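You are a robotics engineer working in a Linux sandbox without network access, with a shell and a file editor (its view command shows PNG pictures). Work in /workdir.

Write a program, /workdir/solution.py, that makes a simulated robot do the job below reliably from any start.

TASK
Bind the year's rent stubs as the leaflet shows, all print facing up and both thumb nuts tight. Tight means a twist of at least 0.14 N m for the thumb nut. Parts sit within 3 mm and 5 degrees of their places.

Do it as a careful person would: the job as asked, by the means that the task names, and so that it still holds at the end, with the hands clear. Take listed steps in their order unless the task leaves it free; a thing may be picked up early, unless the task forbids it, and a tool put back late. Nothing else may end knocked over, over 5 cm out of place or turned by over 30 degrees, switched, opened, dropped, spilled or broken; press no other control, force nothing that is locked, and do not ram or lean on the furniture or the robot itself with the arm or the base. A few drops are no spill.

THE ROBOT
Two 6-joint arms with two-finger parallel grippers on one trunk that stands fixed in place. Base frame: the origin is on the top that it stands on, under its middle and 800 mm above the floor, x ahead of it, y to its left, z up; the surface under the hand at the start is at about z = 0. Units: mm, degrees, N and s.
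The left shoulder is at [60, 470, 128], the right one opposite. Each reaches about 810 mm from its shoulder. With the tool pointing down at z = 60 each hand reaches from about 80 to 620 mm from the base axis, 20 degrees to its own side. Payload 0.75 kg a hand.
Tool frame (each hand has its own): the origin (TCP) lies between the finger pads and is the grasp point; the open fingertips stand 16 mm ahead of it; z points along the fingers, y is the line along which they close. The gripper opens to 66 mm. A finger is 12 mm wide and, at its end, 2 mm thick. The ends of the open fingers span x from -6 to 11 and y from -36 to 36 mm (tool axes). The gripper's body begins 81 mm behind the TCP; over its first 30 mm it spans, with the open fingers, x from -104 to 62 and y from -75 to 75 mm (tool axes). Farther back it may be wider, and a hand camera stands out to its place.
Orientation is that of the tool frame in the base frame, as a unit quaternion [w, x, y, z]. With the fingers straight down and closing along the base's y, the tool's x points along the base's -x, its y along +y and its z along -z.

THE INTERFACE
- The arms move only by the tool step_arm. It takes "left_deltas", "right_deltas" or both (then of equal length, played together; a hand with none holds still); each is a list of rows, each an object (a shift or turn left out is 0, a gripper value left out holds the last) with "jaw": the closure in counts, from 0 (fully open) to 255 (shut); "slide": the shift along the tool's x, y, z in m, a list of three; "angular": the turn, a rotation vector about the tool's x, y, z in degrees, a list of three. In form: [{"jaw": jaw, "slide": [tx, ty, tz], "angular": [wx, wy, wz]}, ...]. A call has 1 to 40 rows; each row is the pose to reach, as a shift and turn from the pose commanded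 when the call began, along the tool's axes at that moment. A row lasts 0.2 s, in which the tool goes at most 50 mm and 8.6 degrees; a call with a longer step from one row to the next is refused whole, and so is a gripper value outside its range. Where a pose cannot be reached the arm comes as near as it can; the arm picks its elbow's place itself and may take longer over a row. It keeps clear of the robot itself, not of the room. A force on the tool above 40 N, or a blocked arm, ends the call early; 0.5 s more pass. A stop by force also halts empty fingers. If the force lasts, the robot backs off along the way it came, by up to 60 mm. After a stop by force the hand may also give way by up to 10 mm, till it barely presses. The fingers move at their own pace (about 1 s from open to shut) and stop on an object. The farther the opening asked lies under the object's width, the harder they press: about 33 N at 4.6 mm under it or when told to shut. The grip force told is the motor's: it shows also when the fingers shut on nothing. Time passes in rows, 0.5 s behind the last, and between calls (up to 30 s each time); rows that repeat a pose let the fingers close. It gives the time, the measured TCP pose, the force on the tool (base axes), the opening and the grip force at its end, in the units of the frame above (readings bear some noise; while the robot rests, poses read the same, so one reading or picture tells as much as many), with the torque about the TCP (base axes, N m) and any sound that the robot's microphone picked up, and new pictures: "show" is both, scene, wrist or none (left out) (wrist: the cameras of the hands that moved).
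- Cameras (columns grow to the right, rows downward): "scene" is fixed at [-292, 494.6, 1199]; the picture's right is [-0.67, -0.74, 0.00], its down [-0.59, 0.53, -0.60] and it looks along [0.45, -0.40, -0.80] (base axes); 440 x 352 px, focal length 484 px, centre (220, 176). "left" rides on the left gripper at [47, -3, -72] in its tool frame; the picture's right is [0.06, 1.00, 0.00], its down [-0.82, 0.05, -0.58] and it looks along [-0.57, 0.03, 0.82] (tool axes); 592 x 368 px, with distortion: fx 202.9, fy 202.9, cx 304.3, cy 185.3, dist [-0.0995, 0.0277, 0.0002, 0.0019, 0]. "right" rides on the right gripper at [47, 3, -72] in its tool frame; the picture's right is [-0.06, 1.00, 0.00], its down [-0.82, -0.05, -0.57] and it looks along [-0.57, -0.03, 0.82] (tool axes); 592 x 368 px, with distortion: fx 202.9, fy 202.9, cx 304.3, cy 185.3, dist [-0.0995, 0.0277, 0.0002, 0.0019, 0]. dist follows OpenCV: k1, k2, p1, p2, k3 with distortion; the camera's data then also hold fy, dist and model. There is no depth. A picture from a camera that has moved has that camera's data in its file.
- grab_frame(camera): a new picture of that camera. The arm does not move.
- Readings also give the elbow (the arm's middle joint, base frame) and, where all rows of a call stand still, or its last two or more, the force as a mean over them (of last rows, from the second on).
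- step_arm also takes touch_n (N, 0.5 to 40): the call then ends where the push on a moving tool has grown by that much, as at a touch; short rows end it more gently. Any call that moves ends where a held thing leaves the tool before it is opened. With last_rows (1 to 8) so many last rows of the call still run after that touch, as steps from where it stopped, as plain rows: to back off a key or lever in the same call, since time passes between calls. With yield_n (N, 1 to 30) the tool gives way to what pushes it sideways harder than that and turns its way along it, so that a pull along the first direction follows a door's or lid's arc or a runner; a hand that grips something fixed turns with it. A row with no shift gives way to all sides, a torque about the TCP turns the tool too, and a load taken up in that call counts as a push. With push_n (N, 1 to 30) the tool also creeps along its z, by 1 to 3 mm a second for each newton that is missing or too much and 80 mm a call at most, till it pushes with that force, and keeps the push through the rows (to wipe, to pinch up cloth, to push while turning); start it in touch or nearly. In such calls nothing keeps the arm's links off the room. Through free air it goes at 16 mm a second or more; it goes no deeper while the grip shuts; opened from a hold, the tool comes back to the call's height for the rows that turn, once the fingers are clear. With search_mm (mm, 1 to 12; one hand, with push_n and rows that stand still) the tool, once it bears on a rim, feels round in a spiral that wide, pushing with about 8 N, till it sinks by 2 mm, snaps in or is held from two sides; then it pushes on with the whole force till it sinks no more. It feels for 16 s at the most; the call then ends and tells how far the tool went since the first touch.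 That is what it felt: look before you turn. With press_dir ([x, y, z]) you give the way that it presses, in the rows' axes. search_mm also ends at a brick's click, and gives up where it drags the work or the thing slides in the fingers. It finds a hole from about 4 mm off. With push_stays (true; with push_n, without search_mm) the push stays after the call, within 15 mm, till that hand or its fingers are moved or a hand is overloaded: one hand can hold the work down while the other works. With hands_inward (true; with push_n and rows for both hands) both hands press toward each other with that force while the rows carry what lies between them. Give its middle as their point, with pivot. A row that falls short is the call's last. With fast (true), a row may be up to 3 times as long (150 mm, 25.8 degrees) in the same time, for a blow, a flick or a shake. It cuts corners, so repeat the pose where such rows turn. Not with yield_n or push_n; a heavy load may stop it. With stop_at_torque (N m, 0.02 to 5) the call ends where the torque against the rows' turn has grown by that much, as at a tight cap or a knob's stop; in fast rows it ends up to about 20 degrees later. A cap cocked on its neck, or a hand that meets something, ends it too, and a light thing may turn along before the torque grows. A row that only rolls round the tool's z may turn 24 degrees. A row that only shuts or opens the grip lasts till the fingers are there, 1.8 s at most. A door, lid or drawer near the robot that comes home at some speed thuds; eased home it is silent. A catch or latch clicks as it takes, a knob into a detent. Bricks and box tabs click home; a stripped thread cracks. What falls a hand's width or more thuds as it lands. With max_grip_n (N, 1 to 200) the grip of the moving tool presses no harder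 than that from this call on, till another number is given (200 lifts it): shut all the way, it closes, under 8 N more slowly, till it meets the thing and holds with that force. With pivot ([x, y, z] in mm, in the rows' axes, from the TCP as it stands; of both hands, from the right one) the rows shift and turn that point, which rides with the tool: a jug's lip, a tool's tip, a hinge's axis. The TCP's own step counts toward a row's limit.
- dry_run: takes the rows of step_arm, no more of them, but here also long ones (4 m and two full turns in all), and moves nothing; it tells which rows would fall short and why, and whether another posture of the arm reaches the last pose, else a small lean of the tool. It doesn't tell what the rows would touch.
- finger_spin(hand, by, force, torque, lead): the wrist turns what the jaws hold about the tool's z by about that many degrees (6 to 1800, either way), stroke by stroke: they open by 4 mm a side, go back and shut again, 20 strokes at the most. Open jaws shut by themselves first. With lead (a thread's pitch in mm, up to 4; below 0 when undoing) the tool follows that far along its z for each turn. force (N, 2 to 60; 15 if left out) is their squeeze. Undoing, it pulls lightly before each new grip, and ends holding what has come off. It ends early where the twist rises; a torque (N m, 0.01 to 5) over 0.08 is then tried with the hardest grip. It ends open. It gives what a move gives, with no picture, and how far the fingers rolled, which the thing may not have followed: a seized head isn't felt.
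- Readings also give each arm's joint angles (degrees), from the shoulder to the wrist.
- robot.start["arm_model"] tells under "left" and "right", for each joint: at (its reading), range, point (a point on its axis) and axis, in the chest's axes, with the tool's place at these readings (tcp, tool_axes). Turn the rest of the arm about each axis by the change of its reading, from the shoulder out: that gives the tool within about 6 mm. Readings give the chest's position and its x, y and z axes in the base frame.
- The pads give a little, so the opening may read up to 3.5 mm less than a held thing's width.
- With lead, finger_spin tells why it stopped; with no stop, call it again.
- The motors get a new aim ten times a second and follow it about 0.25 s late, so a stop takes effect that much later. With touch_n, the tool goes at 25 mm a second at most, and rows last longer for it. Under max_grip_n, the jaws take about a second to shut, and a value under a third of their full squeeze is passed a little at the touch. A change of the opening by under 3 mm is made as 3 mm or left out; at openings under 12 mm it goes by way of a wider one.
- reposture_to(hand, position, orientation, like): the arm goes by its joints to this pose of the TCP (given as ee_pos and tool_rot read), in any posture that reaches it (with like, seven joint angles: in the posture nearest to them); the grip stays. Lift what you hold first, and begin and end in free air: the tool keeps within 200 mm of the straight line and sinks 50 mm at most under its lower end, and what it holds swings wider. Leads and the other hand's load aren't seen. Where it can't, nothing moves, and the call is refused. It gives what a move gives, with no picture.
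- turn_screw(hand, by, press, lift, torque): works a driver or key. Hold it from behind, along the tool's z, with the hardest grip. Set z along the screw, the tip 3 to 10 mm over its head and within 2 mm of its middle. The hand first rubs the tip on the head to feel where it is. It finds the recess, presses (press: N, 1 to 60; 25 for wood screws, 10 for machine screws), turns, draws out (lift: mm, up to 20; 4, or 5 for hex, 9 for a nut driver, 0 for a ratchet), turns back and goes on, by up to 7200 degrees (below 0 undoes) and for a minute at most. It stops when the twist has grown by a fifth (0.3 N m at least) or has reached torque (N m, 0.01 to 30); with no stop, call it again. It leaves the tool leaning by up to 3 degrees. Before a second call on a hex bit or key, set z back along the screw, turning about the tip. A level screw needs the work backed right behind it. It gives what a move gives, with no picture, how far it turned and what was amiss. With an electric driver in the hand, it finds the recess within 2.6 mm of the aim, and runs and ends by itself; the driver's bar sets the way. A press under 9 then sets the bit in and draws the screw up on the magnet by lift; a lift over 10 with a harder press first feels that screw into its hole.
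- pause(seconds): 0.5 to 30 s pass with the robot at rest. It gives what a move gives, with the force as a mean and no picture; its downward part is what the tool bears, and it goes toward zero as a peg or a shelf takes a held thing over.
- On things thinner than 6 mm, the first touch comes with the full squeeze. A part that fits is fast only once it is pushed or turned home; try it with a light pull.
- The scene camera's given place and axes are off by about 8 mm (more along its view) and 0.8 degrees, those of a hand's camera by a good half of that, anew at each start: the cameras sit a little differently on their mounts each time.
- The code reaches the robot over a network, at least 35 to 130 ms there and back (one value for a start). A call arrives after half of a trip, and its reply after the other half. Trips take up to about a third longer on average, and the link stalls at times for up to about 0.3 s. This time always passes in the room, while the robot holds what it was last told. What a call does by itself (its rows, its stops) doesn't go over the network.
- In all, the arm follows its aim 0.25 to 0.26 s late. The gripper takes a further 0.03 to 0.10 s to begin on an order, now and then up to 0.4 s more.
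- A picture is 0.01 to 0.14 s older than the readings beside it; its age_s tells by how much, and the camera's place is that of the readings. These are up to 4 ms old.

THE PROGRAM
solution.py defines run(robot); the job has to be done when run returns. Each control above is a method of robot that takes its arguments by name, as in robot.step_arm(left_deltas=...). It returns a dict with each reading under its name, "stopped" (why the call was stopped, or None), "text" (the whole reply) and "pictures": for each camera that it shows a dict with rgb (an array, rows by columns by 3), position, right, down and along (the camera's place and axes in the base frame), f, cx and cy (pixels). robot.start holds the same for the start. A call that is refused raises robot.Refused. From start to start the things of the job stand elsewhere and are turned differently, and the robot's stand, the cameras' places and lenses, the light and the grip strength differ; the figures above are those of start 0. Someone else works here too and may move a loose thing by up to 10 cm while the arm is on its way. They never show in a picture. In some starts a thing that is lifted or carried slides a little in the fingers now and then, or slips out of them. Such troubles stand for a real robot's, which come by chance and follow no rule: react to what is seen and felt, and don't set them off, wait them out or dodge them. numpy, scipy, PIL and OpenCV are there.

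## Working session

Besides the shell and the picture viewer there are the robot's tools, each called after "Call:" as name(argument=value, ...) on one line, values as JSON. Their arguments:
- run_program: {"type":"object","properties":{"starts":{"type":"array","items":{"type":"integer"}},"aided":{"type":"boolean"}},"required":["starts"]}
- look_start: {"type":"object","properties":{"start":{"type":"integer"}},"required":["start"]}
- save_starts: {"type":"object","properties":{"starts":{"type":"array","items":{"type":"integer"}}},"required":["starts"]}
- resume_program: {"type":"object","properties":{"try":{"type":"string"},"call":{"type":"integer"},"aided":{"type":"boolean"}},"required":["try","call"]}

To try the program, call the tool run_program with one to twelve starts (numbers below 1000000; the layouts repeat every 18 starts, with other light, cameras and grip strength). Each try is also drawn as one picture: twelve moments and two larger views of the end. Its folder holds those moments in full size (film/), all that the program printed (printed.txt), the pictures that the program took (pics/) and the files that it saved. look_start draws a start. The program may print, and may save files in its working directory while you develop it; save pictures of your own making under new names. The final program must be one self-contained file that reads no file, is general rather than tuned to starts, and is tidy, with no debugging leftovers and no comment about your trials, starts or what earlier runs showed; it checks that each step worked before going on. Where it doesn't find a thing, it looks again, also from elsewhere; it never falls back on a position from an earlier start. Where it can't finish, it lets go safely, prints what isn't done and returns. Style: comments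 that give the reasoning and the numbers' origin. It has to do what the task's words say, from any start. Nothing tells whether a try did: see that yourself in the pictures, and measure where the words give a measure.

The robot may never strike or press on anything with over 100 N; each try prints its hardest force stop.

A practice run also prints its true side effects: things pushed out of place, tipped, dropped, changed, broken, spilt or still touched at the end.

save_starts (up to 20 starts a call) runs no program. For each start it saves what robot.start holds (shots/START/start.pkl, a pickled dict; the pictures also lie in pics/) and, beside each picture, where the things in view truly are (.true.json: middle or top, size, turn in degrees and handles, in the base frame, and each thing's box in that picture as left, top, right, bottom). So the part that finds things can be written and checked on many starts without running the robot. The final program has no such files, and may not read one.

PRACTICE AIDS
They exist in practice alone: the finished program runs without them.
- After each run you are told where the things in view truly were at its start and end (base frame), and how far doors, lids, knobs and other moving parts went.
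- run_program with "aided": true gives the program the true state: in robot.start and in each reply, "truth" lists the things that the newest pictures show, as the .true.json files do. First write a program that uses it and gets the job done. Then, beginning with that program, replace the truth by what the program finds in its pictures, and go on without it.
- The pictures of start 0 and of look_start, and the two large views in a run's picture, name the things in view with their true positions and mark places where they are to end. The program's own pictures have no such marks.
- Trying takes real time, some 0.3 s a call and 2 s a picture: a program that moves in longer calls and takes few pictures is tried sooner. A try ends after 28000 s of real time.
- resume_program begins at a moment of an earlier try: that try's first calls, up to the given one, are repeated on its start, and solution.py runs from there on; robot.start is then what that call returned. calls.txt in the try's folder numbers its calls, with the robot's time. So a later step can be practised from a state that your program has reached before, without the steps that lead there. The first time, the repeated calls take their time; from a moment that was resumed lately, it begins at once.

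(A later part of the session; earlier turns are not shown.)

View /tmp/m.png

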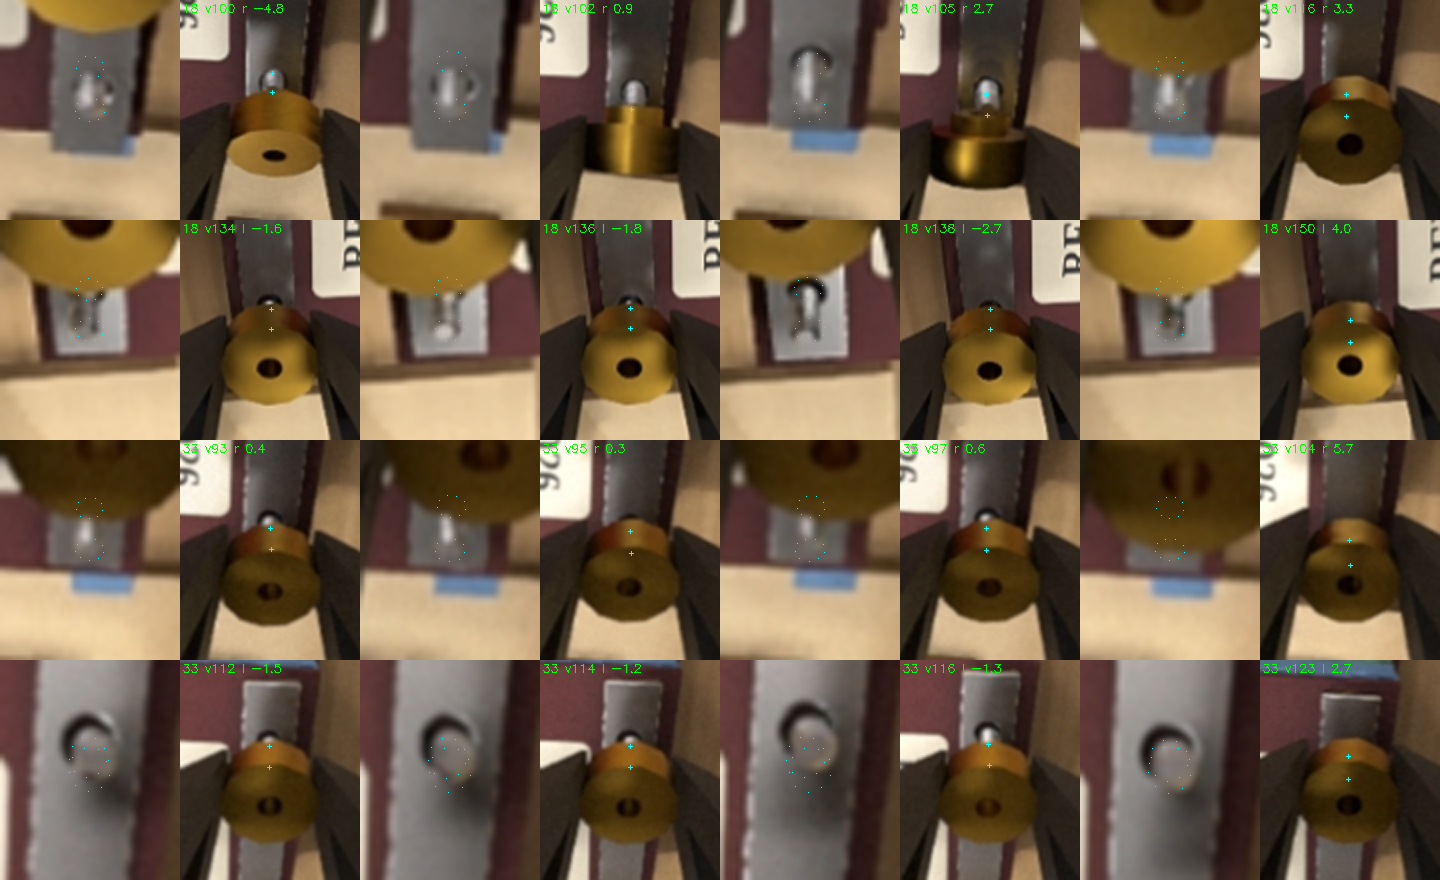

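```bash
cd /workdir && wc -l src/*.py && cat mk.sh && cat src/a_head.py src/b_things.py
```

```text
   82 src/a_head.py
  144 src/b_things.py
  241 src/c_arm.py
  294 src/d_vision.py
  774 src/e_job.py
 1535 total
#!/bin/bash
# builds dev/sol.py (clean) and solution.py (with dev/dbg.py unless "final")
cd /workdir; cat src/[a-z]_*.py > dev/sol.py
if [ "$1" = final ]; then cp dev/sol.py solution.py; else cat dev/sol.py dev/dbg.py $1 > solution.py; fi
python -m py_compile solution.py
"""Binds the year's rent stubs."""

from contextlib import suppress
from dataclasses import dataclass, replace
from itertools import cycle, islice, product

import cv2
import numpy as np
from numpy.linalg import inv, norm
from scipy.optimize import least_squares
from scipy.spatial.transform import Rotation


class Stuck(Exception):
    """A step has failed for good; the message says which."""


class Dropped(Exception):
    """What a hand was carrying has left its fingers."""


# ---------------------------------------------------------------- geometry
# Poses are 4 x 4 matrices. Lengths are in mm and angles in degrees.

def pose(shift=(0, 0, 0), turn=(0, 0, 0)):
    result = np.eye(4)
    result[:3, :3] = cv2.Rodrigues(np.radians(np.array(turn, float)))[0]
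    result[:3, 3] = shift
    return result


def turn_of(frame):
    """The rotation vector of a pose."""
    return Rotation.from_matrix(frame[:3, :3]).as_rotvec(degrees=True)


def gap(start, end):
    """Shift and turn from one pose to another, in the base's axes."""
    return np.r_[end[:3, 3] - start[:3, 3], turn_of(end[:3, :3] @ start[:3, :3].T)]


def nudged(frame, shift=(0, 0, 0), turn=(0, 0, 0)):
    """A pose shifted, and turned about its own origin, in the base's axes."""
    result = pose(turn=turn) @ frame
    result[:3, 3] = frame[:3, 3] + shift
    return result


def level(x, y, z, yaw):
    return pose((x, y, z), (0, 0, yaw))


def yaw_of(frame):
    return np.degrees(np.arctan2(frame[1, 0], frame[0, 0]))


def wrapped(angle):
    return (angle + 180) % 360 - 180


def carry(frame, points):
    return np.asarray(points, float) @ frame[:3, :3].T + frame[:3, 3]


def unit(vectors):
    return vectors / (norm(vectors, axis=-1, keepdims=True) + 1e-12)


def box(frame, low, high):
    """A box as a solid: rows [n, d] such that n.p + d <= 0 holds inside."""
    return np.c_[np.r_[np.eye(3), -np.eye(3)], np.r_[np.negative(high), low]] @ inv(frame)


def meet(points, solids):
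    """Whether any of the points lies in any of the solids."""
    return any((points @ solid[:, :3].T + solid[:, 3] < 0).all(1).any() for solid in solids)


DOWN = pose(turn=(0, 180, 0))   # the tool pointing down, seen from a level frame
HALF_TURN = pose(turn=(0, 0, 180))
CIRCLE = np.array([(np.cos(angle), np.sin(angle), 0) for angle in np.radians(range(0, 360, 5))])


# -------------------------------------------------------------- the things
# Sizes were measured in the hand cameras' pictures. A thing's frame lies in the
# middle of its top face, x along it, y toward its holes.

WOOD, GREY, PINK, MAROON, YELLOW, BRASS, GREEN, BLUE = range(8)

BOARD_TOP = 8.0
POST_X, POST_Y = 40.0, 15.0     # posts and holes lie at (+-POST_X, POST_Y)
POST_LENGTH = 69.0              # above the back
NUT_SLIDE, PITCH = 7.4, 0.8     # a nut slides so far down its post, then the M5 thread takes it
TIPS = np.array([(x, POST_Y, POST_LENGTH) for x in (-POST_X, POST_X)])

# A nut's two cylinders: radius, and their ends from the middle of the head. A fallen nut comes to
# rest upright, upside down, or tilted to any side.
NUT_HEAD, NUT_COLLAR = (10.7, 5, -5), (6.3, -5, -9)
NUT_RESTS = [(0, 0), (180, 90), *product((25, 45, 65, 90, 115, 135, 155), range(0, 360, 10))]


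@dataclass(eq=False)
class Thing:
    name: str
    colour: int
    size: tuple                 # length, width, thickness
    top: float                  # height of its top face where it is laid out
    side: int                   # laid out left (1) or right (-1) of the binder
    labels: tuple = ()          # white or grey fields: x from, x to, y from, y to
    tab: tuple = None           # index tab, likewise
    seat: tuple = (0, 0)        # where its middle belongs, over the back
    mirrors: tuple = ()         # colours of its surroundings that it takes on
    pose: np.ndarray = None     # where it was last seen

    @property
    def outline(self):
        length, width, _ = self.size
        return -length / 2, length / 2, -width / 2, width / 2

    @property
    def round(self):
        return self.size[0] == self.size[1]

    @property
    def lies_level(self):
        """Whether it lies as flat and as high as it was laid out."""
        return abs(self.pose[2, 3] - self.top) < 4 and self.pose[2, 2] > np.cos(np.radians(3))

    @property
    def hues(self):
        """Its colour, and those that it passes for in odd light."""
        pairs = [pair for pair in ((PINK, MAROON), (YELLOW, BRASS)) if self.colour in pair]
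        return sum(pairs, (self.colour, *self.mirrors))

    @property
    def symmetric(self):
        """Whether it is the same when turned end for end."""
        return not (self.labels or self.tab)

    @property
    def yaws(self):
        """The turns worth telling apart in a first search."""
        half = 0 if self.round else 90 if self.symmetric else 180
        return -90 + np.arange(-half, half + 1, 6)

    @property
    def holes(self):
        """Their lower ends."""
        holes = (TIPS - (*self.seat, 0)) * (1, 1, 0) - (0, 0, self.size[2])
        return holes[abs(holes[:, 0]) < self.size[0] / 2]

    def corners(self):
        x0, x1, y0, y1 = self.outline
        return np.array([(x, y, 0) for x in (x0, x1) for y in (y0, y1)])

    def solid(self, frame, margin):
        length, width, thickness = self.size
        return box(frame, np.array([-length / 2, -width / 2, -thickness]) - margin,
                   np.array([length / 2, width / 2, 0]) + margin)

    def colours_at(self, x, y):
        """Its look from above, with a rim of wood; -1 where anything may show."""
        def outside(rect):
            return np.max([rect[0] - x, x - rect[1], rect[2] - y, y - rect[3]], axis=0)
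        away = np.hypot(x, y) - self.size[0] / 2 if self.round else outside(self.outline)
        if self.tab:
            away = np.minimum(away, outside(self.tab))
        # Seen at a slant, the side faces cover the ground next to the outline.
        skirt = self.size[2] / 2
        colours = np.where((away > skirt) & (away < skirt + 8), WOOD, -1)
        colours[away <= 0] = self.colour
        for label in self.labels:
            colours[outside(label) <= 0] = GREY
        return colours

    def edges(self, eye):
        """Points where its colour ends as seen from eye, and the outward normals."""
        if self.round:
            normals = CIRCLE[CIRCLE @ eye < self.size[0]]       # a nut's side mirrors other colours
            return normals * self.size[0] / 2, normals
        points, normals = border(self.outline)
        if self.tab:
            clear = (normals[:, 0] < 1) | (points[:, 1] < self.tab[2] - 2) | (points[:, 1] > self.tab[3] + 2)
            tab_points, tab_normals = border(self.tab)
            free = tab_normals[:, 0] > -1
            points, normals = np.r_[points[clear], tab_points[free]], np.r_[normals[clear], tab_normals[free]]
        # A side that faces the eye has the same colour and ends at its lower edge.
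        points[((eye - points) * normals).sum(1) > 0, 2] = -self.size[2]
        for label in self.labels:
            label_points, label_normals = border(label)
            points, normals = np.r_[points, label_points], np.r_[normals, -label_normals]
        return points, normals


class LeafletFoot(Thing):
    """The leaflet's white lower margin, with the riser's wood before and beside it; given a side, only that end."""

    def colours_at(self, x, y):
        beyond = (-self.side * x if self.side else abs(x)) - self.size[0] / 2
        colours = np.where((y > (-4 if self.side else -20)) & (y < 8) & (beyond < 16), WOOD, -1)
        colours[(y >= 0) & (y < 8) & (beyond < 0)] = GREY
        return colours


def border(rect):
    """Points round a rectangle, clear of its blurred corners, and their outward normals."""
    x0, x1, y0, y1 = rect
    xs, ys = (np.linspace(a + 2.5, b - 2.5, int((b - a) / 3)) for a, b in ((x0, x1), (y0, y1)))
    rows = [(x, y, 0, 0, n, 0) for y, n in ((y0, -1), (y1, 1)) for x in xs]
    rows += [(x, y, 0, n, 0, 0) for x, n in ((x0, -1), (x1, 1)) for y in ys]
    return np.hsplit(np.array(rows, float), 2)


def leaflet_order():
    """What goes over the posts, from the bottom up, as the leaflet shows it."""
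    parts = []
    for i, (name, colour) in enumerate((("pink", PINK), ("yellow", YELLOW), ("green", GREEN), ("blue", BLUE))):
        parts.append(Thing(name + " stub block", colour, (120, 52, 11), 19.0, 1, labels=((-54, 54, -23, 7),)))
        parts.append(Thing(name + " divider", colour, (120, 52, 1.6), 16.6, -1,
                           tab=(60, 69, 13 * i - 26, 13 * i - 13)))
    parts.append(Thing("cover", MAROON, (120, 52, 3), 18.0, -1, labels=((-39, 39, -20.8, 3.3),)))
    parts.append(Thing("clamp bar", GREY, (112, 14, 4), 19.0, 1, seat=(0, POST_Y)))
    for name, x in (("right", POST_X), ("left", -POST_X)):
        parts.append(Thing(name + " thumb nut", BRASS, (21.8, 21.8, 14), 22.0, 1, seat=(x, POST_Y)))
    return parts
```

```bash
cd /workdir && cat src/c_arm.py
```

```text
# ----------------------------------------------------------------- the arms

JOINTS = [0, 1, 3, 4, 5, 6]     # the third of the seven readings is no joint
OPENING = 66.0
FINGERTIP = 16.0                # from the TCP along the tool
TRAVEL_HEIGHT = 120.0           # of the TCP: what it holds clears the posts by over 20 mm

# How the true arm differs from its readings, and how much to expect of each: joint
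# offsets, sag per unit of lever, shift of its foot, shift and turn of its camera.
OFFSETS, SAG, FOOT, LENS_SHIFT, LENS_TURN = np.split(np.arange(19), [6, 10, 13, 16])
FAULT_SPREAD = np.r_[1.5, 1.5, 1.5, 3, 3, 4, [0.1] * 4, [6] * 3, [5] * 3, [0.5] * 3]

# Friction keeps a joint still till its aim is PLAY degrees from it (measured by stepping each
# joint to and fro). Gravity shifts that band by BIAS, and by DROOP per unit of lever.
PLAY = np.array([0.26, 0.62, 0.45, 0.08, 0.1, 0.32])
BIAS = np.array([0, 0.25, -0.55, 0, -0.1, 0])
DROOP = np.array([0, 0.16, 0, 0, 0, 0])
LEAD = np.array([BIAS - PLAY, BIAS + PLAY])         # aim less reading, going down and going up


class Arm:
    """One arm, steered by the true pose of its tool rather than by its readings."""

    def __init__(self, robot, name, pair):
        self.robot, self.name, self.pair = robot, name, pair
        self.side = 1 if name == "left" else -1
        start, model = robot.start, robot.start["arm_model"][name]
        chest = pose(start["chest position"])
        chest[:3, :3] = Rotation.from_matrix(np.transpose(start["chest axes"])).as_matrix()
        self.rest = np.array(model["at"])[JOINTS]
        self.limits = np.array(model["range"])[JOINTS]
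        self.pivots = carry(chest, model["point"])[JOINTS]
        self.axes = unit(np.array(model["axis"])[JOINTS]) @ chest[:3, :3].T
        self.rest_tool = chest @ pose(model["tcp"], turn_of(np.transpose(model["tool_axes"])))
        self.clockwise = np.sign(self.axes[5] @ self.rest_tool[:3, 2])      # the last joint's sense
        shot = start["pictures"][name]
        lens_axes = np.transpose([shot["right"], shot["down"], shot["along"]])
        self.lens = inv(self.rest_tool) @ pose(shot["position"], turn_of(lens_axes))
        self.faults = np.zeros(len(FAULT_SPREAD))
        self.lead = LEAD.copy()
        self.idle = []                      # twists read while the wrist rolled clockwise without load
        self.balance = None                 # its camera's white balance
        self.lack = self.sense = None       # of each joint in the last move
        self.held = self.grip = None        # a thing and its pose in the tool
        self.read(start)
        self.aim, self.aim_known = self.aim_for(self.q, 0), False

    def read(self, reply):
        """Joint angles come rounded to 0.1 degree, a millimetre at the tool; the pose refines them."""
        q = np.array(reply[self.name + "_joint angles"])[JOINTS]
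        w, x, y, z = reply[self.name + "_tool_rot"]
        told = pose(reply[self.name + "_ee_pos"], Rotation.from_quat([x, y, z, w]).as_rotvec(degrees=True))
        tool, jacobian = self.chain(q)
        self.q = q + np.linalg.solve(jacobian.T @ jacobian + np.eye(6), jacobian.T @ gap(tool, told))
        self.width = reply[self.name + "_width"]
        self.push, self.twist = reply[self.name + "_force"][2], -told[:3, 2] @ reply[self.name + "_ft_torque"]

    def chain(self, q):
        """The tool of a faultless arm, and its shift and turn per degree of each joint."""
        frame, axes, pivots = np.eye(4), [], []
        for axis, pivot, angle in zip(self.axes, self.pivots, q - self.rest):
            axes.append(frame[:3, :3] @ axis)
            pivots.append(carry(frame, pivot))
            joint = pose(turn=axis * angle)
            joint[:3, 3] = pivot - joint[:3, :3] @ pivot
            frame = frame @ joint
        tool = frame @ self.rest_tool
        return tool, np.c_[np.radians(np.cross(axes, tool[:3, 3] - pivots)), axes].T

    def true_chain(self, q):
        bent = q + self.faults[OFFSETS]
        bent[1:5] += self.faults[SAG] * self.chain(q)[1][2, 1:5]
        tool, jacobian = self.chain(bent)
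        return nudged(tool, self.faults[FOOT]), jacobian

    @property
    def tool(self):
        return self.true_chain(self.q)[0]

    @property
    def wrist(self):
        """How far the tool is rolled clockwise from the middle of its range."""
        return self.clockwise * self.q[5]

    @property
    def mount(self):
        return nudged(self.lens, self.faults[LENS_SHIFT], self.faults[LENS_TURN])

    def joints_for(self, target, q):
        """The readings, near q, at which the tool truly is at target."""
        for _ in range(25):
            tool, jacobian = self.true_chain(q)
            step = np.linalg.solve(jacobian.T @ jacobian + 1e-4 * np.eye(6), jacobian.T @ gap(tool, target))
            q = q + step / max(1, abs(step).max() / 20)
            if abs(step).max() < 0.02:
                break
        return q

    def room(self, target):
        """How many degrees the joints have to spare at target; below 0 if it is out of reach."""
        q = wrapped(self.joints_for(target, self.rest))
        if norm(gap(self.true_chain(q)[0], target)) > 0.5 or q[2] < 25:    # the elbow is straight at 11
            return -1
        return min((q - self.limits[:, 0]).min(), (self.limits[:, 1] - q).min())

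    def call(self, control, **arguments):
        reply = getattr(self.robot, control)(**arguments)
        self.read(reply)
        return reply

    def step(self, rows, **options):
        """False if the call was cut short; both arms then hold the poses that they have."""
        reply = self.call("step_arm", **{self.name + "_deltas": rows}, **options)
        cut_short = reply["stopped"] or "out of reach" in reply["text"]
        if cut_short:
            for arm in self.pair:
                arm.read(reply)
                arm.aim, arm.aim_known = arm.aim_for(arm.q, 0), False
        if self.held and not self.has(self.held):
            raise Dropped
        return not cut_short

    def has(self, thing):
        """Whether the fingers are as far apart as the thing is wide; the pads give by up to 3.5 mm."""
        return -4 < self.width - thing.size[1] < 2.5

    def path(self, targets, pace):
        """Joint angles along straight lines through the targets, about pace mm apart."""
        path, start = [self.q], self.tool
        targets = [a for a, b in zip(targets, targets[1:]) if norm(gap(a, b)) > 1] + [targets[-1]]
        for target in targets:
            # Roll and tilt are blended apart, so that the roll goes the way the wrist allows.
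            change = inv(start) @ target
            roll = np.degrees(np.arctan2(change[1, 0] - change[0, 1], change[0, 0] + change[1, 1]))
            tilt = turn_of(change @ pose(turn=(0, 0, -roll)))
            shift = target[:3, 3] - start[:3, 3]
            unrolled = self.joints_for(nudged(start @ pose(turn=tilt), shift), path[-1])[5]
            roll = self.clockwise * (wrapped(unrolled + self.clockwise * roll) - unrolled)
            count = int(max(norm(shift), 4.5 * np.hypot(norm(tilt), roll)) / pace) + 1
            shares = np.arange(1, count + 1) / count
            if count > 1 and target is targets[-1]:     # ease in, or the joints overshoot
                shares = np.r_[shares[:-1], 1 - 0.4 / count, 1 - 0.1 / count, 1]
            for share in shares:
                frame = start @ pose(turn=share * tilt) @ pose(turn=(0, 0, share * roll))
                path.append(self.joints_for(nudged(frame, share * shift), path[-1]))
            start = target

    def aim_for(self, q, sense):
        return q + self.lead.mean(0) + sense * np.ptp(self.lead, axis=0) / 2 + DROOP * self.chain(q)[1][2]

    def reset_aim(self):
        """Rows count from the pose last commanded. At the start and after a stop it has to be set anew."""
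        self.aim, self.aim_known = self.aim_for(self.q, 0), True
        tool = self.chain(self.aim)[0]
        self.call("reposture_to", hand=self.name, position=list(tool[:3, 3]), like=list(np.insert(self.aim, 2, 0)),
                  orientation=list(np.roll(Rotation.from_matrix(tool[:3, :3]).as_quat(), 1)))

    def move(self, *targets, pace=30, opening=None):
        """Goes through the targets, aiming each joint ahead by its play."""
        path, aims = self.path(targets, pace), []
        sense, turned_at = np.zeros(6), path[0]
        for q in path[1:]:
            # A joint that need not move is aimed at the middle of its play, where it keeps still.
            moved = abs(q - turned_at) > 0.03
            sense, turned_at = np.where(moved, np.sign(q - turned_at), sense), np.where(moved, q, turned_at)
            aim = self.aim_for(q, sense)
            last = aims[-1] if aims else self.aim
            stride = gap(self.chain(last)[0], self.chain(aim)[0])
            pieces = int(max(norm(stride[:3]) / 48, norm(stride[3:]) / 8.3)) + 1    # a row's limits
            aims += list(np.linspace(last, aim, pieces + 1)[1:])
        for first in range(0, len(aims), 40):
            origin, batch = inv(self.chain(self.aim)[0]), aims[first:first + 40]
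            rows, self.aim = [row(origin @ self.chain(aim)[0]) for aim in batch], batch[-1]
            if opening is not None:
                rows[0]["jaw"] = jaw_for(opening)
            if not self.step(rows):
                return False
        self.lack, self.sense = path[-1] - self.q, sense
        return True

    def roll(self, q, wrist):
        """Goes to the joint angles q, a few mm away at most, and rolls the tool there by the last joint.

        The other joints creep to their aims meanwhile, so these are put in the middle of their play.
        """
        origin = inv(self.chain(self.aim)[0])
        self.aim = np.r_[self.aim_for(q, 0)[:5], self.aim[5]]
        first, angle = origin @ self.chain(self.aim)[0], wrist - self.clockwise * self.aim[5]
        self.aim[5] = self.clockwise * wrist
        turns = np.linspace(0, angle, int(abs(angle) / 23) + 2)     # a row that only rolls may turn by 24
        return self.step([row(first @ pose(turn=(0, 0, turn))) for turn in turns])

    def learn(self, rate):
        """What a joint lacks after a move in free air teaches its play; at the wrist it is mostly noise."""
        if not self.aim_known:
            return
        sides = np.array([np.where(self.sense < 0, 1, 0.4), np.where(self.sense > 0, 1, 0.4)])
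        self.lead += rate * sides * self.lack * (0.8, 1, 0.6, 0.3, 0.3, 0.4)
        self.lead = self.lead.clip(LEAD - PLAY - 0.2, LEAD + PLAY + 0.2)

    def settle(self, target, across, height, tries=4):
        """Corrects the tool in free air till it is within so many mm of target."""
        for _ in range(tries):
            error = gap(self.tool, target)
            if norm(error[:2]) + 0.5 * abs(error[5]) < across and abs(error[2]) < height or not self.move(target):
                break
            self.learn(0.6)

    def rise(self, height):
        """The pose straight above the tool, at that height at least."""
        return nudged(self.tool, (0, 0, max(0, height - self.tool[2, 3])))

    def travel(self, target, opening=None):
        """Goes up, across and down."""
        if not self.aim_known:
            self.move(self.rise(TRAVEL_HEIGHT))
            self.reset_aim()
        over = nudged(target, (0, 0, max(0, TRAVEL_HEIGHT - target[2, 3])))
        if self.move(self.rise(TRAVEL_HEIGHT), over, target, opening=opening):
            self.learn(0.25)

    def shut(self, force, opening=0):
        self.step([{"jaw": jaw_for(opening)}] * 2, max_grip_n=force)

    def open(self, opening=OPENING):
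        self.held = None
        self.step([{"jaw": jaw_for(opening)}])

    def look(self):
        return View(self, self.robot.grab_frame(camera=self.name)["pictures"][self.name])


def row(change):
    return {"slide": list(change[:3, 3] / 1000), "angular": list(turn_of(change))}


def jaw_for(opening):
    return int(round(255 * (1 - min(opening, OPENING) / OPENING)))
```

```bash
cd /workdir && cat src/d_vision.py
```

```text
# ------------------------------------------------------------------- seeing

def classify(rgb, light):
    """The colour name of each pixel. Ratios of the channels don't change in shadow.

    Typical (log R/G, log B/G): wood (0.19, -0.27), paper and steel (0.02, -0.04), pink (0.42, 0.07),
    maroon (0.55, 0.04), yellow (0.09, -0.7), brass (0.28, -1.15), green (-0.31, -0.33), blue
    (-0.25, 0.22). The limits lie between them. Maroon is also less than half as bright as pink.
    """
    red, green, blue = np.moveaxis(np.log(rgb + np.float32(2)), -1, 0)
    a, b = red - green, blue - green
    colours = np.full(a.shape, WOOD, np.int8)
    colours[(a - b < 0.21) & (abs(a) < 0.15) & (b < 0.15)] = GREY
    reddish = (a + 0.9 * b > 0.25) & (a > 0.2)
    colours[reddish] = PINK
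    colours[reddish & (green - np.log(light) < 3 * (a - 0.49) - 0.55)] = MAROON
    yellowish = (b + 1.3 * a < -0.25) & (b < -0.35) & (a > -0.1)
    colours[yellowish] = YELLOW
    colours[yellowish & (a - 0.2 * b > 0.37)] = BRASS
    colours[(a < -0.12) & (b < -0.12)] = GREEN
    colours[(a < -0.1) & (b > 0.1)] = BLUE
    return colours


NEAR, WIDE = (7, 4, 2), (14, 7, 4, 2)       # pixels within which a fit seeks edges, round by round


def square(cell, half):
    return np.meshgrid(*[cell * np.arange(-half, half + 1)] * 2)


class View:
    """A hand camera's picture with the place that it was taken from."""

    def __init__(self, arm, shot):
        self.arm, self.q, self.width = arm, arm.q, arm.width
        self.focal = np.array([shot["f"], shot["fy"]])
        self.centre = np.array([shot["cx"], shot["cy"]])
        self.distortion = shot["dist"]
        # The upper third of the picture is free of the fingers and mostly shows wood. In a camera's
        # first picture, from high above the desk, that tells its colour cast.
        wood = shot["rgb"][:len(shot["rgb"]) // 3:4, ::4].reshape(-1, 3) + 2.0
        if arm.balance is None:
            arm.balance = np.exp((0.19, 0, -0.27)) / np.median(wood / wood[:, 1:2], axis=0)
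        self.rgb = np.ascontiguousarray((shot["rgb"] * arm.balance).round().clip(0, 255), np.uint8)
        self.light = np.percentile(wood[:, 1], 60)
        self.place()

    def place(self):
        self.tool = self.arm.true_chain(self.q)[0]
        self.camera = self.tool @ self.arm.mount
        # Each finger is a wedge; these five planes enclose its outline in the pictures.
        wedge = np.array([(0, -1, 0, 0), (0, 1, 0.7, -16), (1, 0.2, 0.36, -16), (-1, 0, 0.15, -7),
                          (0, 0, 1, -FINGERTIP - 2)])
        self.solids = [wedge * (1, s, 1, 1) @ inv(self.tool @ pose((0, s * self.width / 2, 0))) for s in (1, -1)]

    def pixels(self, points):
        ray = carry(inv(self.camera), points)
        depth = np.maximum(ray[..., 2], 1)
        x, y = np.clip(ray[..., 0] / depth, -3, 3), np.clip(ray[..., 1] / depth, -3, 3)
        k1, k2, p1, p2, _ = self.distortion
        r2 = x * x + y * y
        gain = 1 + k1 * r2 + k2 * r2 * r2 + 2 * p1 * y + 2 * p2 * x
        return np.stack([x * gain + p2 * r2, y * gain + p1 * r2], -1) * self.focal + self.centre

    def sees(self, points):
        """Which points lie in the picture with none of the known solids in the way."""
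        pixels, eye = self.pixels(points), self.camera[:3, 3]
        seen = ((pixels > 3) & (pixels < np.array(self.rgb.shape[1::-1]) - 4)).all(-1)
        for solid in self.solids:
            slope = (points - eye) @ solid[:, :3].T + 1e-9
            cut = -(solid[:, :3] @ eye + solid[:, 3]) / slope
            seen &= np.where(slope < 0, cut, 0).max(-1).clip(0) >= np.where(slope > 0, cut, 1).min(-1).clip(None, 1)
        return seen

    def sample(self, pixels):
        grid = pixels.reshape(len(pixels), -1, 2).astype(np.float32)
        values = cv2.remap(self.rgb, grid, None, cv2.INTER_LINEAR, borderMode=cv2.BORDER_REPLICATE)
        return values.reshape(pixels.shape[:-1] + (3,)).astype(np.float32)

    def search(self, thing, around, reach, yaws):
        """The level pose, at the height of around, whose look matches best, and the match (up to 1)."""
        cell = 2.0
        half = int((norm(thing.size[:2]) / 2 + 18) / cell)
        x, y = square(cell, half + int(reach / cell))
        ground = np.stack([x, y, 0 * x], -1) + around
        colours = classify(cv2.GaussianBlur(self.sample(self.pixels(ground)), (3, 3), 0.6), self.light)
        seen = self.sees(ground)
        names = sorted({WOOD, thing.colour} | ({GREY} if thing.labels else set()))
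        if thing.colour == BRASS:
            colours[colours == YELLOW] = BRASS
        if thing.labels or thing.side:      # any other colour may be the ground that it lies on
            colours[~np.isin(colours, names)] = WOOD
        signs = np.stack([np.where(colours == name, 1, -1) * seen for name in names], -1).astype(np.float32)
        x, y = square(cell, half)
        best = (None, -1)
        for yaw in yaws:
            cos, sin = np.cos(np.radians(yaw)), np.sin(np.radians(yaw))
            look = thing.colours_at(cos * x + sin * y, cos * y - sin * x)
            shares = np.stack([(look == name) / (look == name).sum() for name in names], -1)
            # Each colour counts for where it belongs and against where another does.
            weights = (len(names) * shares - shares.sum(-1, keepdims=True)) / (2 * len(names) * (len(names) - 1))
            _, match, _, at = cv2.minMaxLoc(cv2.matchTemplate(signs, weights.astype(np.float32), cv2.TM_CCORR))
            if match > best[1]:
                best = (level(*ground[at[1] + half, at[0] + half], yaw), match)
        return best

    def trace(self, thing, frame, reach):
        """Seeks the thing's edges within reach pixels of where frame puts them.

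        Gives the points of the thing that should show, where each was found (NaN if not) and the
        edge's normal in the picture.
        """
        points, normals = thing.edges(carry(inv(frame), self.camera[:3, 3]))
        seen = self.sees(carry(frame, points))
        points, normals = points[seen], normals[seen]
        if not len(points):
            return points, points[:, :2], points[:, :2]
        at = self.pixels(carry(frame, points))
        along = unit(self.pixels(carry(frame, points + np.cross((0, 0, 0.1), normals))) - at)
        across = along[:, ::-1] * (-1, 1)
        steps = np.arange(-reach - 4, reach + 4.1, 0.5)
        profile = self.sample(at[:, None, None] + steps[:, None, None] * across[:, None, None]
                              + np.arange(-1.5, 2)[:, None] * along[:, None, None]).mean(2)
        inside = np.isin(classify(profile, self.light), thing.hues)
        windows = np.lib.stride_tricks.sliding_window_view(inside, 17, axis=1)
        score = windows[..., 3:8].mean(-1) - windows[..., 9:14].mean(-1) - 0.1 * abs(steps[8:-8]) / reach
        first = score.argmax(1)
        # The blur mixes the two colours in proportion to light, not to pixel values. The outer
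        # colour's own direction is left out, so that a shadow on it doesn't shift the edge.
        light = (profile[np.arange(len(at))[:, None], first[:, None] + np.arange(17)] / 255) ** 2.2
        inner, outer = light[:, 1:4].mean(1), unit(light[:, -4:-1].mean(1))
        key = inner - outer * (inner * outer).sum(1, keepdims=True)
        share = (light[:, 3:-3] * key[:, None]).sum(2) / ((inner * key).sum(1, keepdims=True) + 1e-9)
        offset = steps[first + 8] + (share.clip(-0.2, 1.2).sum(1) - 5.5) / 2
        offset[score.max(1) < 0.6] = np.nan
        return points, at + offset[:, None] * across, across

    def fit(self, thing, guess, spread, reaches=NEAR):
        """The pose near guess that puts the thing's edges on the picture's, and the share of them found.

        spread is how far guess may be off: mm along, and degrees about, the thing's own axes.
        """
        change, spread, share = np.zeros(6), np.array(spread, float), 0
        for reach in reaches:
            points, found, across = self.trace(thing, guess @ pose(change[:3], change[3:]), reach)
            good = np.isfinite(found[:, 0])
            if good.sum() < 10:
                return guess, 0

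            def misses(c):
                at = self.pixels(carry(guess @ pose(c[:3], c[3:]), points[good]))
                return ((at - found[good]) * across[good]).sum(1)
            for _ in range(4):
                miss = misses(change)
                slopes = np.transpose([(misses(change + d) - miss) / 0.01 for d in 0.01 * np.eye(6)])
                weighted = slopes.T / (1 + (miss / (0.3 * reach)) ** 2)
                change = change - np.linalg.solve(weighted @ slopes + np.diag(spread ** -2),
                                                  weighted @ miss + change / spread ** 2)
            share = (abs(misses(change)) < 1).sum() / len(points)
        return guess @ pose(change[:3], change[3:]), share

    def tip(self, around, reach):
        """Where a post's tip shows in the level plane through around, and how clearly (up to 1)."""
        cell, half, eye = 0.25, 44, self.camera[:3, 3]
        x, y = square(cell, half + int(reach / cell))
        plane = np.stack([x, y, 0 * x], -1) + around
        red, green, blue = np.moveaxis(np.log(self.sample(self.pixels(plane)) + 2), -1, 0)
        grey = (1 - np.hypot(red - green, blue - green) / 0.4).clip(0, 0.85) * self.sees(plane)
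        # Seen from the eye, the thread's cross-sections cover a row of discs in that plane.
        depths = np.arange(12)[:, None, None]
        shrink = depths / (eye[2] - around[2] + depths)
        x, y = square(cell, half)
        away = (np.hypot(x - shrink * (eye - around)[0], y - shrink * (eye - around)[1])
                - (1 - shrink) * np.minimum(1.5 + depths, 2.5))
        rim = away.min(0) * np.exp(-away.min(0) ** 2 / 2) * (away.argmin(0) < len(depths) - 1)
        weights = rim.clip(None, 0) / rim.clip(None, 0).sum() - rim.clip(0) / rim.clip(0).sum()
        _, contrast, _, at = cv2.minMaxLoc(cv2.matchTemplate(grey, weights.astype(np.float32), cv2.TM_CCORR))
        found = plane[at[1] + half, at[0] + half]
        # Where a finger cuts the post off, it would seem to end there.
        return found, contrast * self.sees(found + np.array([(3, 0, 0), (-3, 0, 0), (0, 3, 0), (0, -3, 0)])).all()

    def posts(self, frame, reach):
        """The binder's pose by its two tips; None unless both show clearly."""
        tips, contrasts = zip(*[self.tip(tip, reach) for tip in carry(frame, TIPS)])
        # The farther tip is seen at a slant that blurs where it ends, so it only gives the direction.
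        near, line = norm(tips - self.camera[:3, 3], axis=1).argmin(), tips[1] - tips[0]
        found = level(*tips[near], np.degrees(np.arctan2(line[1], line[0]))) @ pose(-TIPS[near])
        return found if min(contrasts) > 0.12 and -7 < norm(line) - 2 * POST_X < 3 else None

    def patch(self, frame, rect):
        """x, y and colour of the points of a rectangle in that frame, as far as they show."""
        x, y = np.mgrid[rect[0]:rect[1]:1.5, rect[2]:rect[3]:1.5]
        points = carry(frame, np.stack([x, y, 0 * x], -1))
        seen = self.sees(points)
        return x[seen], y[seen], classify(self.sample(self.pixels(points)), self.light)[seen]

    def likeness(self, thing, frame):
        """How much of the thing's colour, or of its labels if that is less, shows where frame puts it."""
        x, y, colours = self.patch(frame, np.add(thing.outline, (3, -3, 3, -3)))
        coloured, shows = thing.colours_at(x, y) == thing.colour, np.isin(colours, thing.hues)
        return min([hits.mean() for hits in (shows[coloured], ~shows[~coloured]) if len(hits) > 30], default=0)

    def share(self, hues, frame, x, y, length, width):
        """How much of a place in that frame has these colours."""
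        _, _, colours = self.patch(frame, (x - length / 2, x + length / 2, y - width / 2, y + width / 2))
        return np.isin(colours, hues).sum() / max(len(colours), 1)

    def clutter(self, frame, *place):
        """How much of it isn't bare wood."""
        return self.share(range(GREY, BLUE + 1), frame, *place)

    def tab_shows(self, card, frame):
        return self.share(card.colour, frame, np.mean(card.tab[:2]), np.mean(card.tab[2:]), 5, 8)

    def right_way_round(self, card, frame):
        """frame, or frame turned end for end: whichever has the card's colour at the tab and not at the holes."""
        return max((frame, frame @ HALF_TURN), key=lambda at: 2 * self.tab_shows(card, at)
                   - sum(self.share(card.colour, at, x, y, 3.1, 3.1) for x, y, _ in card.holes))

    def sits(self, part, seat):
        """Whether a part shows at its seat, print up. Beside the posts it would stand out over the stack's edge."""
        overhang = max(self.share((part.colour, *part.mirrors), seat, x, -part.size[1] / 2 - 8, 12, 4)
                       for x in (-49, 49))
        return self.likeness(part, seat) > 0.75 and overhang < 0.4 and (not part.tab or self.tab_shows(part, seat) > 0.5)

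    def nut_rests(self, around):
        """For each of NUT_RESTS, how well outline and bore match a nut near there, and the ray to its head."""
        eye, cell, half = self.camera[:3, 3], 0.5, 32
        ray = unit(around - eye)
        right = unit(np.cross(self.camera[:3, 1], ray))
        plane = np.array([right, np.cross(ray, right)])     # square to the line of sight
        points = around + np.stack(square(cell, 2 * half), -1) @ plane
        _, green, blue = np.moveaxis(np.log(self.sample(self.pixels(points)) + 2), -1, 0)
        brass = ((green - blue - 0.4) / 0.6).clip(0, 1)     # 0 on wood, 1 on brass
        pits = np.tanh(cv2.morphologyEx(green, cv2.MORPH_BLACKHAT, np.ones((15, 15))) / 0.4)
        matches, rays = [], []
        for tilt, yaw in NUT_RESTS:
            axes = (level(0, 0, 0, yaw) @ pose(turn=(0, -tilt, 0)))[:3, :3]

            def outline(*cylinders):
                """Weights that give the contrast across their outline."""
                shape = np.zeros((2 * half + 1,) * 2, np.float32)
                for radius, *ends in cylinders:
                    rims = np.concatenate([radius * CIRCLE + (0, 0, z) for z in ends]) @ axes.T @ plane.T
                    cv2.fillConvexPoly(shape, cv2.convexHull(np.int32(16 * (rims / cell + half))), 1, shift=4)
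                shape -= cv2.GaussianBlur(shape, None, 3)
                return shape / shape.clip(0).sum()
            # Whether the bore opens in the head or in the collar is all that tells up from down.
            facing = float(-axes[:, 2] @ ray)
            weights = np.dstack([outline(NUT_HEAD, NUT_COLLAR), abs(facing) / 2 * outline((2.6, 5 if facing > 0 else -9))])
            _, match, _, at = cv2.minMaxLoc(cv2.matchTemplate(np.dstack([brass, pits]), weights, cv2.TM_CCORR))
            matches.append(match - 0.1 * abs(facing))       # a bore that should show and doesn't counts against it
            rays.append(unit(points[at[1] + half, at[0] + half] - eye))
        return np.array(matches), np.array(rays)


def nut_rest(views, head):
    """A nut's tilt, a level frame in its head with x toward the collar, and the match; head is a first guess."""
    for _ in range(2):      # the first round finds its distance, and so its size in the pictures
        found = [view.nut_rests(head) for view in views]
        matches = np.mean([matches for matches, _ in found], axis=0)
        across = [np.eye(3) - np.outer(*rays[[matches.argmax()] * 2]) for _, rays in found]
        head = np.linalg.solve(sum(across), sum(one @ view.camera[:3, 3] for one, view in zip(across, views)))
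    tilt, yaw = NUT_RESTS[matches.argmax()]
    return tilt, level(*head, yaw), matches.max()


def calibrate(arms, sightings):
    """Finds the arms' faults and the things' places that explain all sightings together.

    A sighting is a view, a thing, points of that thing and the pixels where they showed.
    """
    things = list(dict.fromkeys(thing for _, thing, _, _ in sightings))
    views = list(dict.fromkeys(view for view, _, _, _ in sightings))
    count = len(arms) * len(FAULT_SPREAD)

    def misses(values):
        for arm, faults in zip(arms, values[:count].reshape(len(arms), -1)):
            arm.faults = faults * FAULT_SPREAD
        for thing, (x, y, yaw) in zip(things, values[count:].reshape(-1, 3)):
            thing.pose = level(x, y, thing.top, yaw)
        for view in views:
            view.place()
        errors = np.concatenate([(view.pixels(carry(thing.pose, points)) - pixels).ravel()
                                 for view, thing, points, pixels in sightings]) / 0.5
        # Beyond a pixel an error counts ever less: the thing may have been moved meanwhile.
        return np.r_[errors / (1 + errors ** 2 / 4) ** 0.3, values[:count]]

    start = np.r_[np.concatenate([arm.faults / FAULT_SPREAD for arm in arms]),
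                  np.ravel([(*thing.pose[:2, 3], yaw_of(thing.pose)) for thing in things])]
    return np.median(abs(misses(least_squares(misses, start, x_scale="jac", ftol=1e-3, max_nfev=25).x))) * 0.5
```

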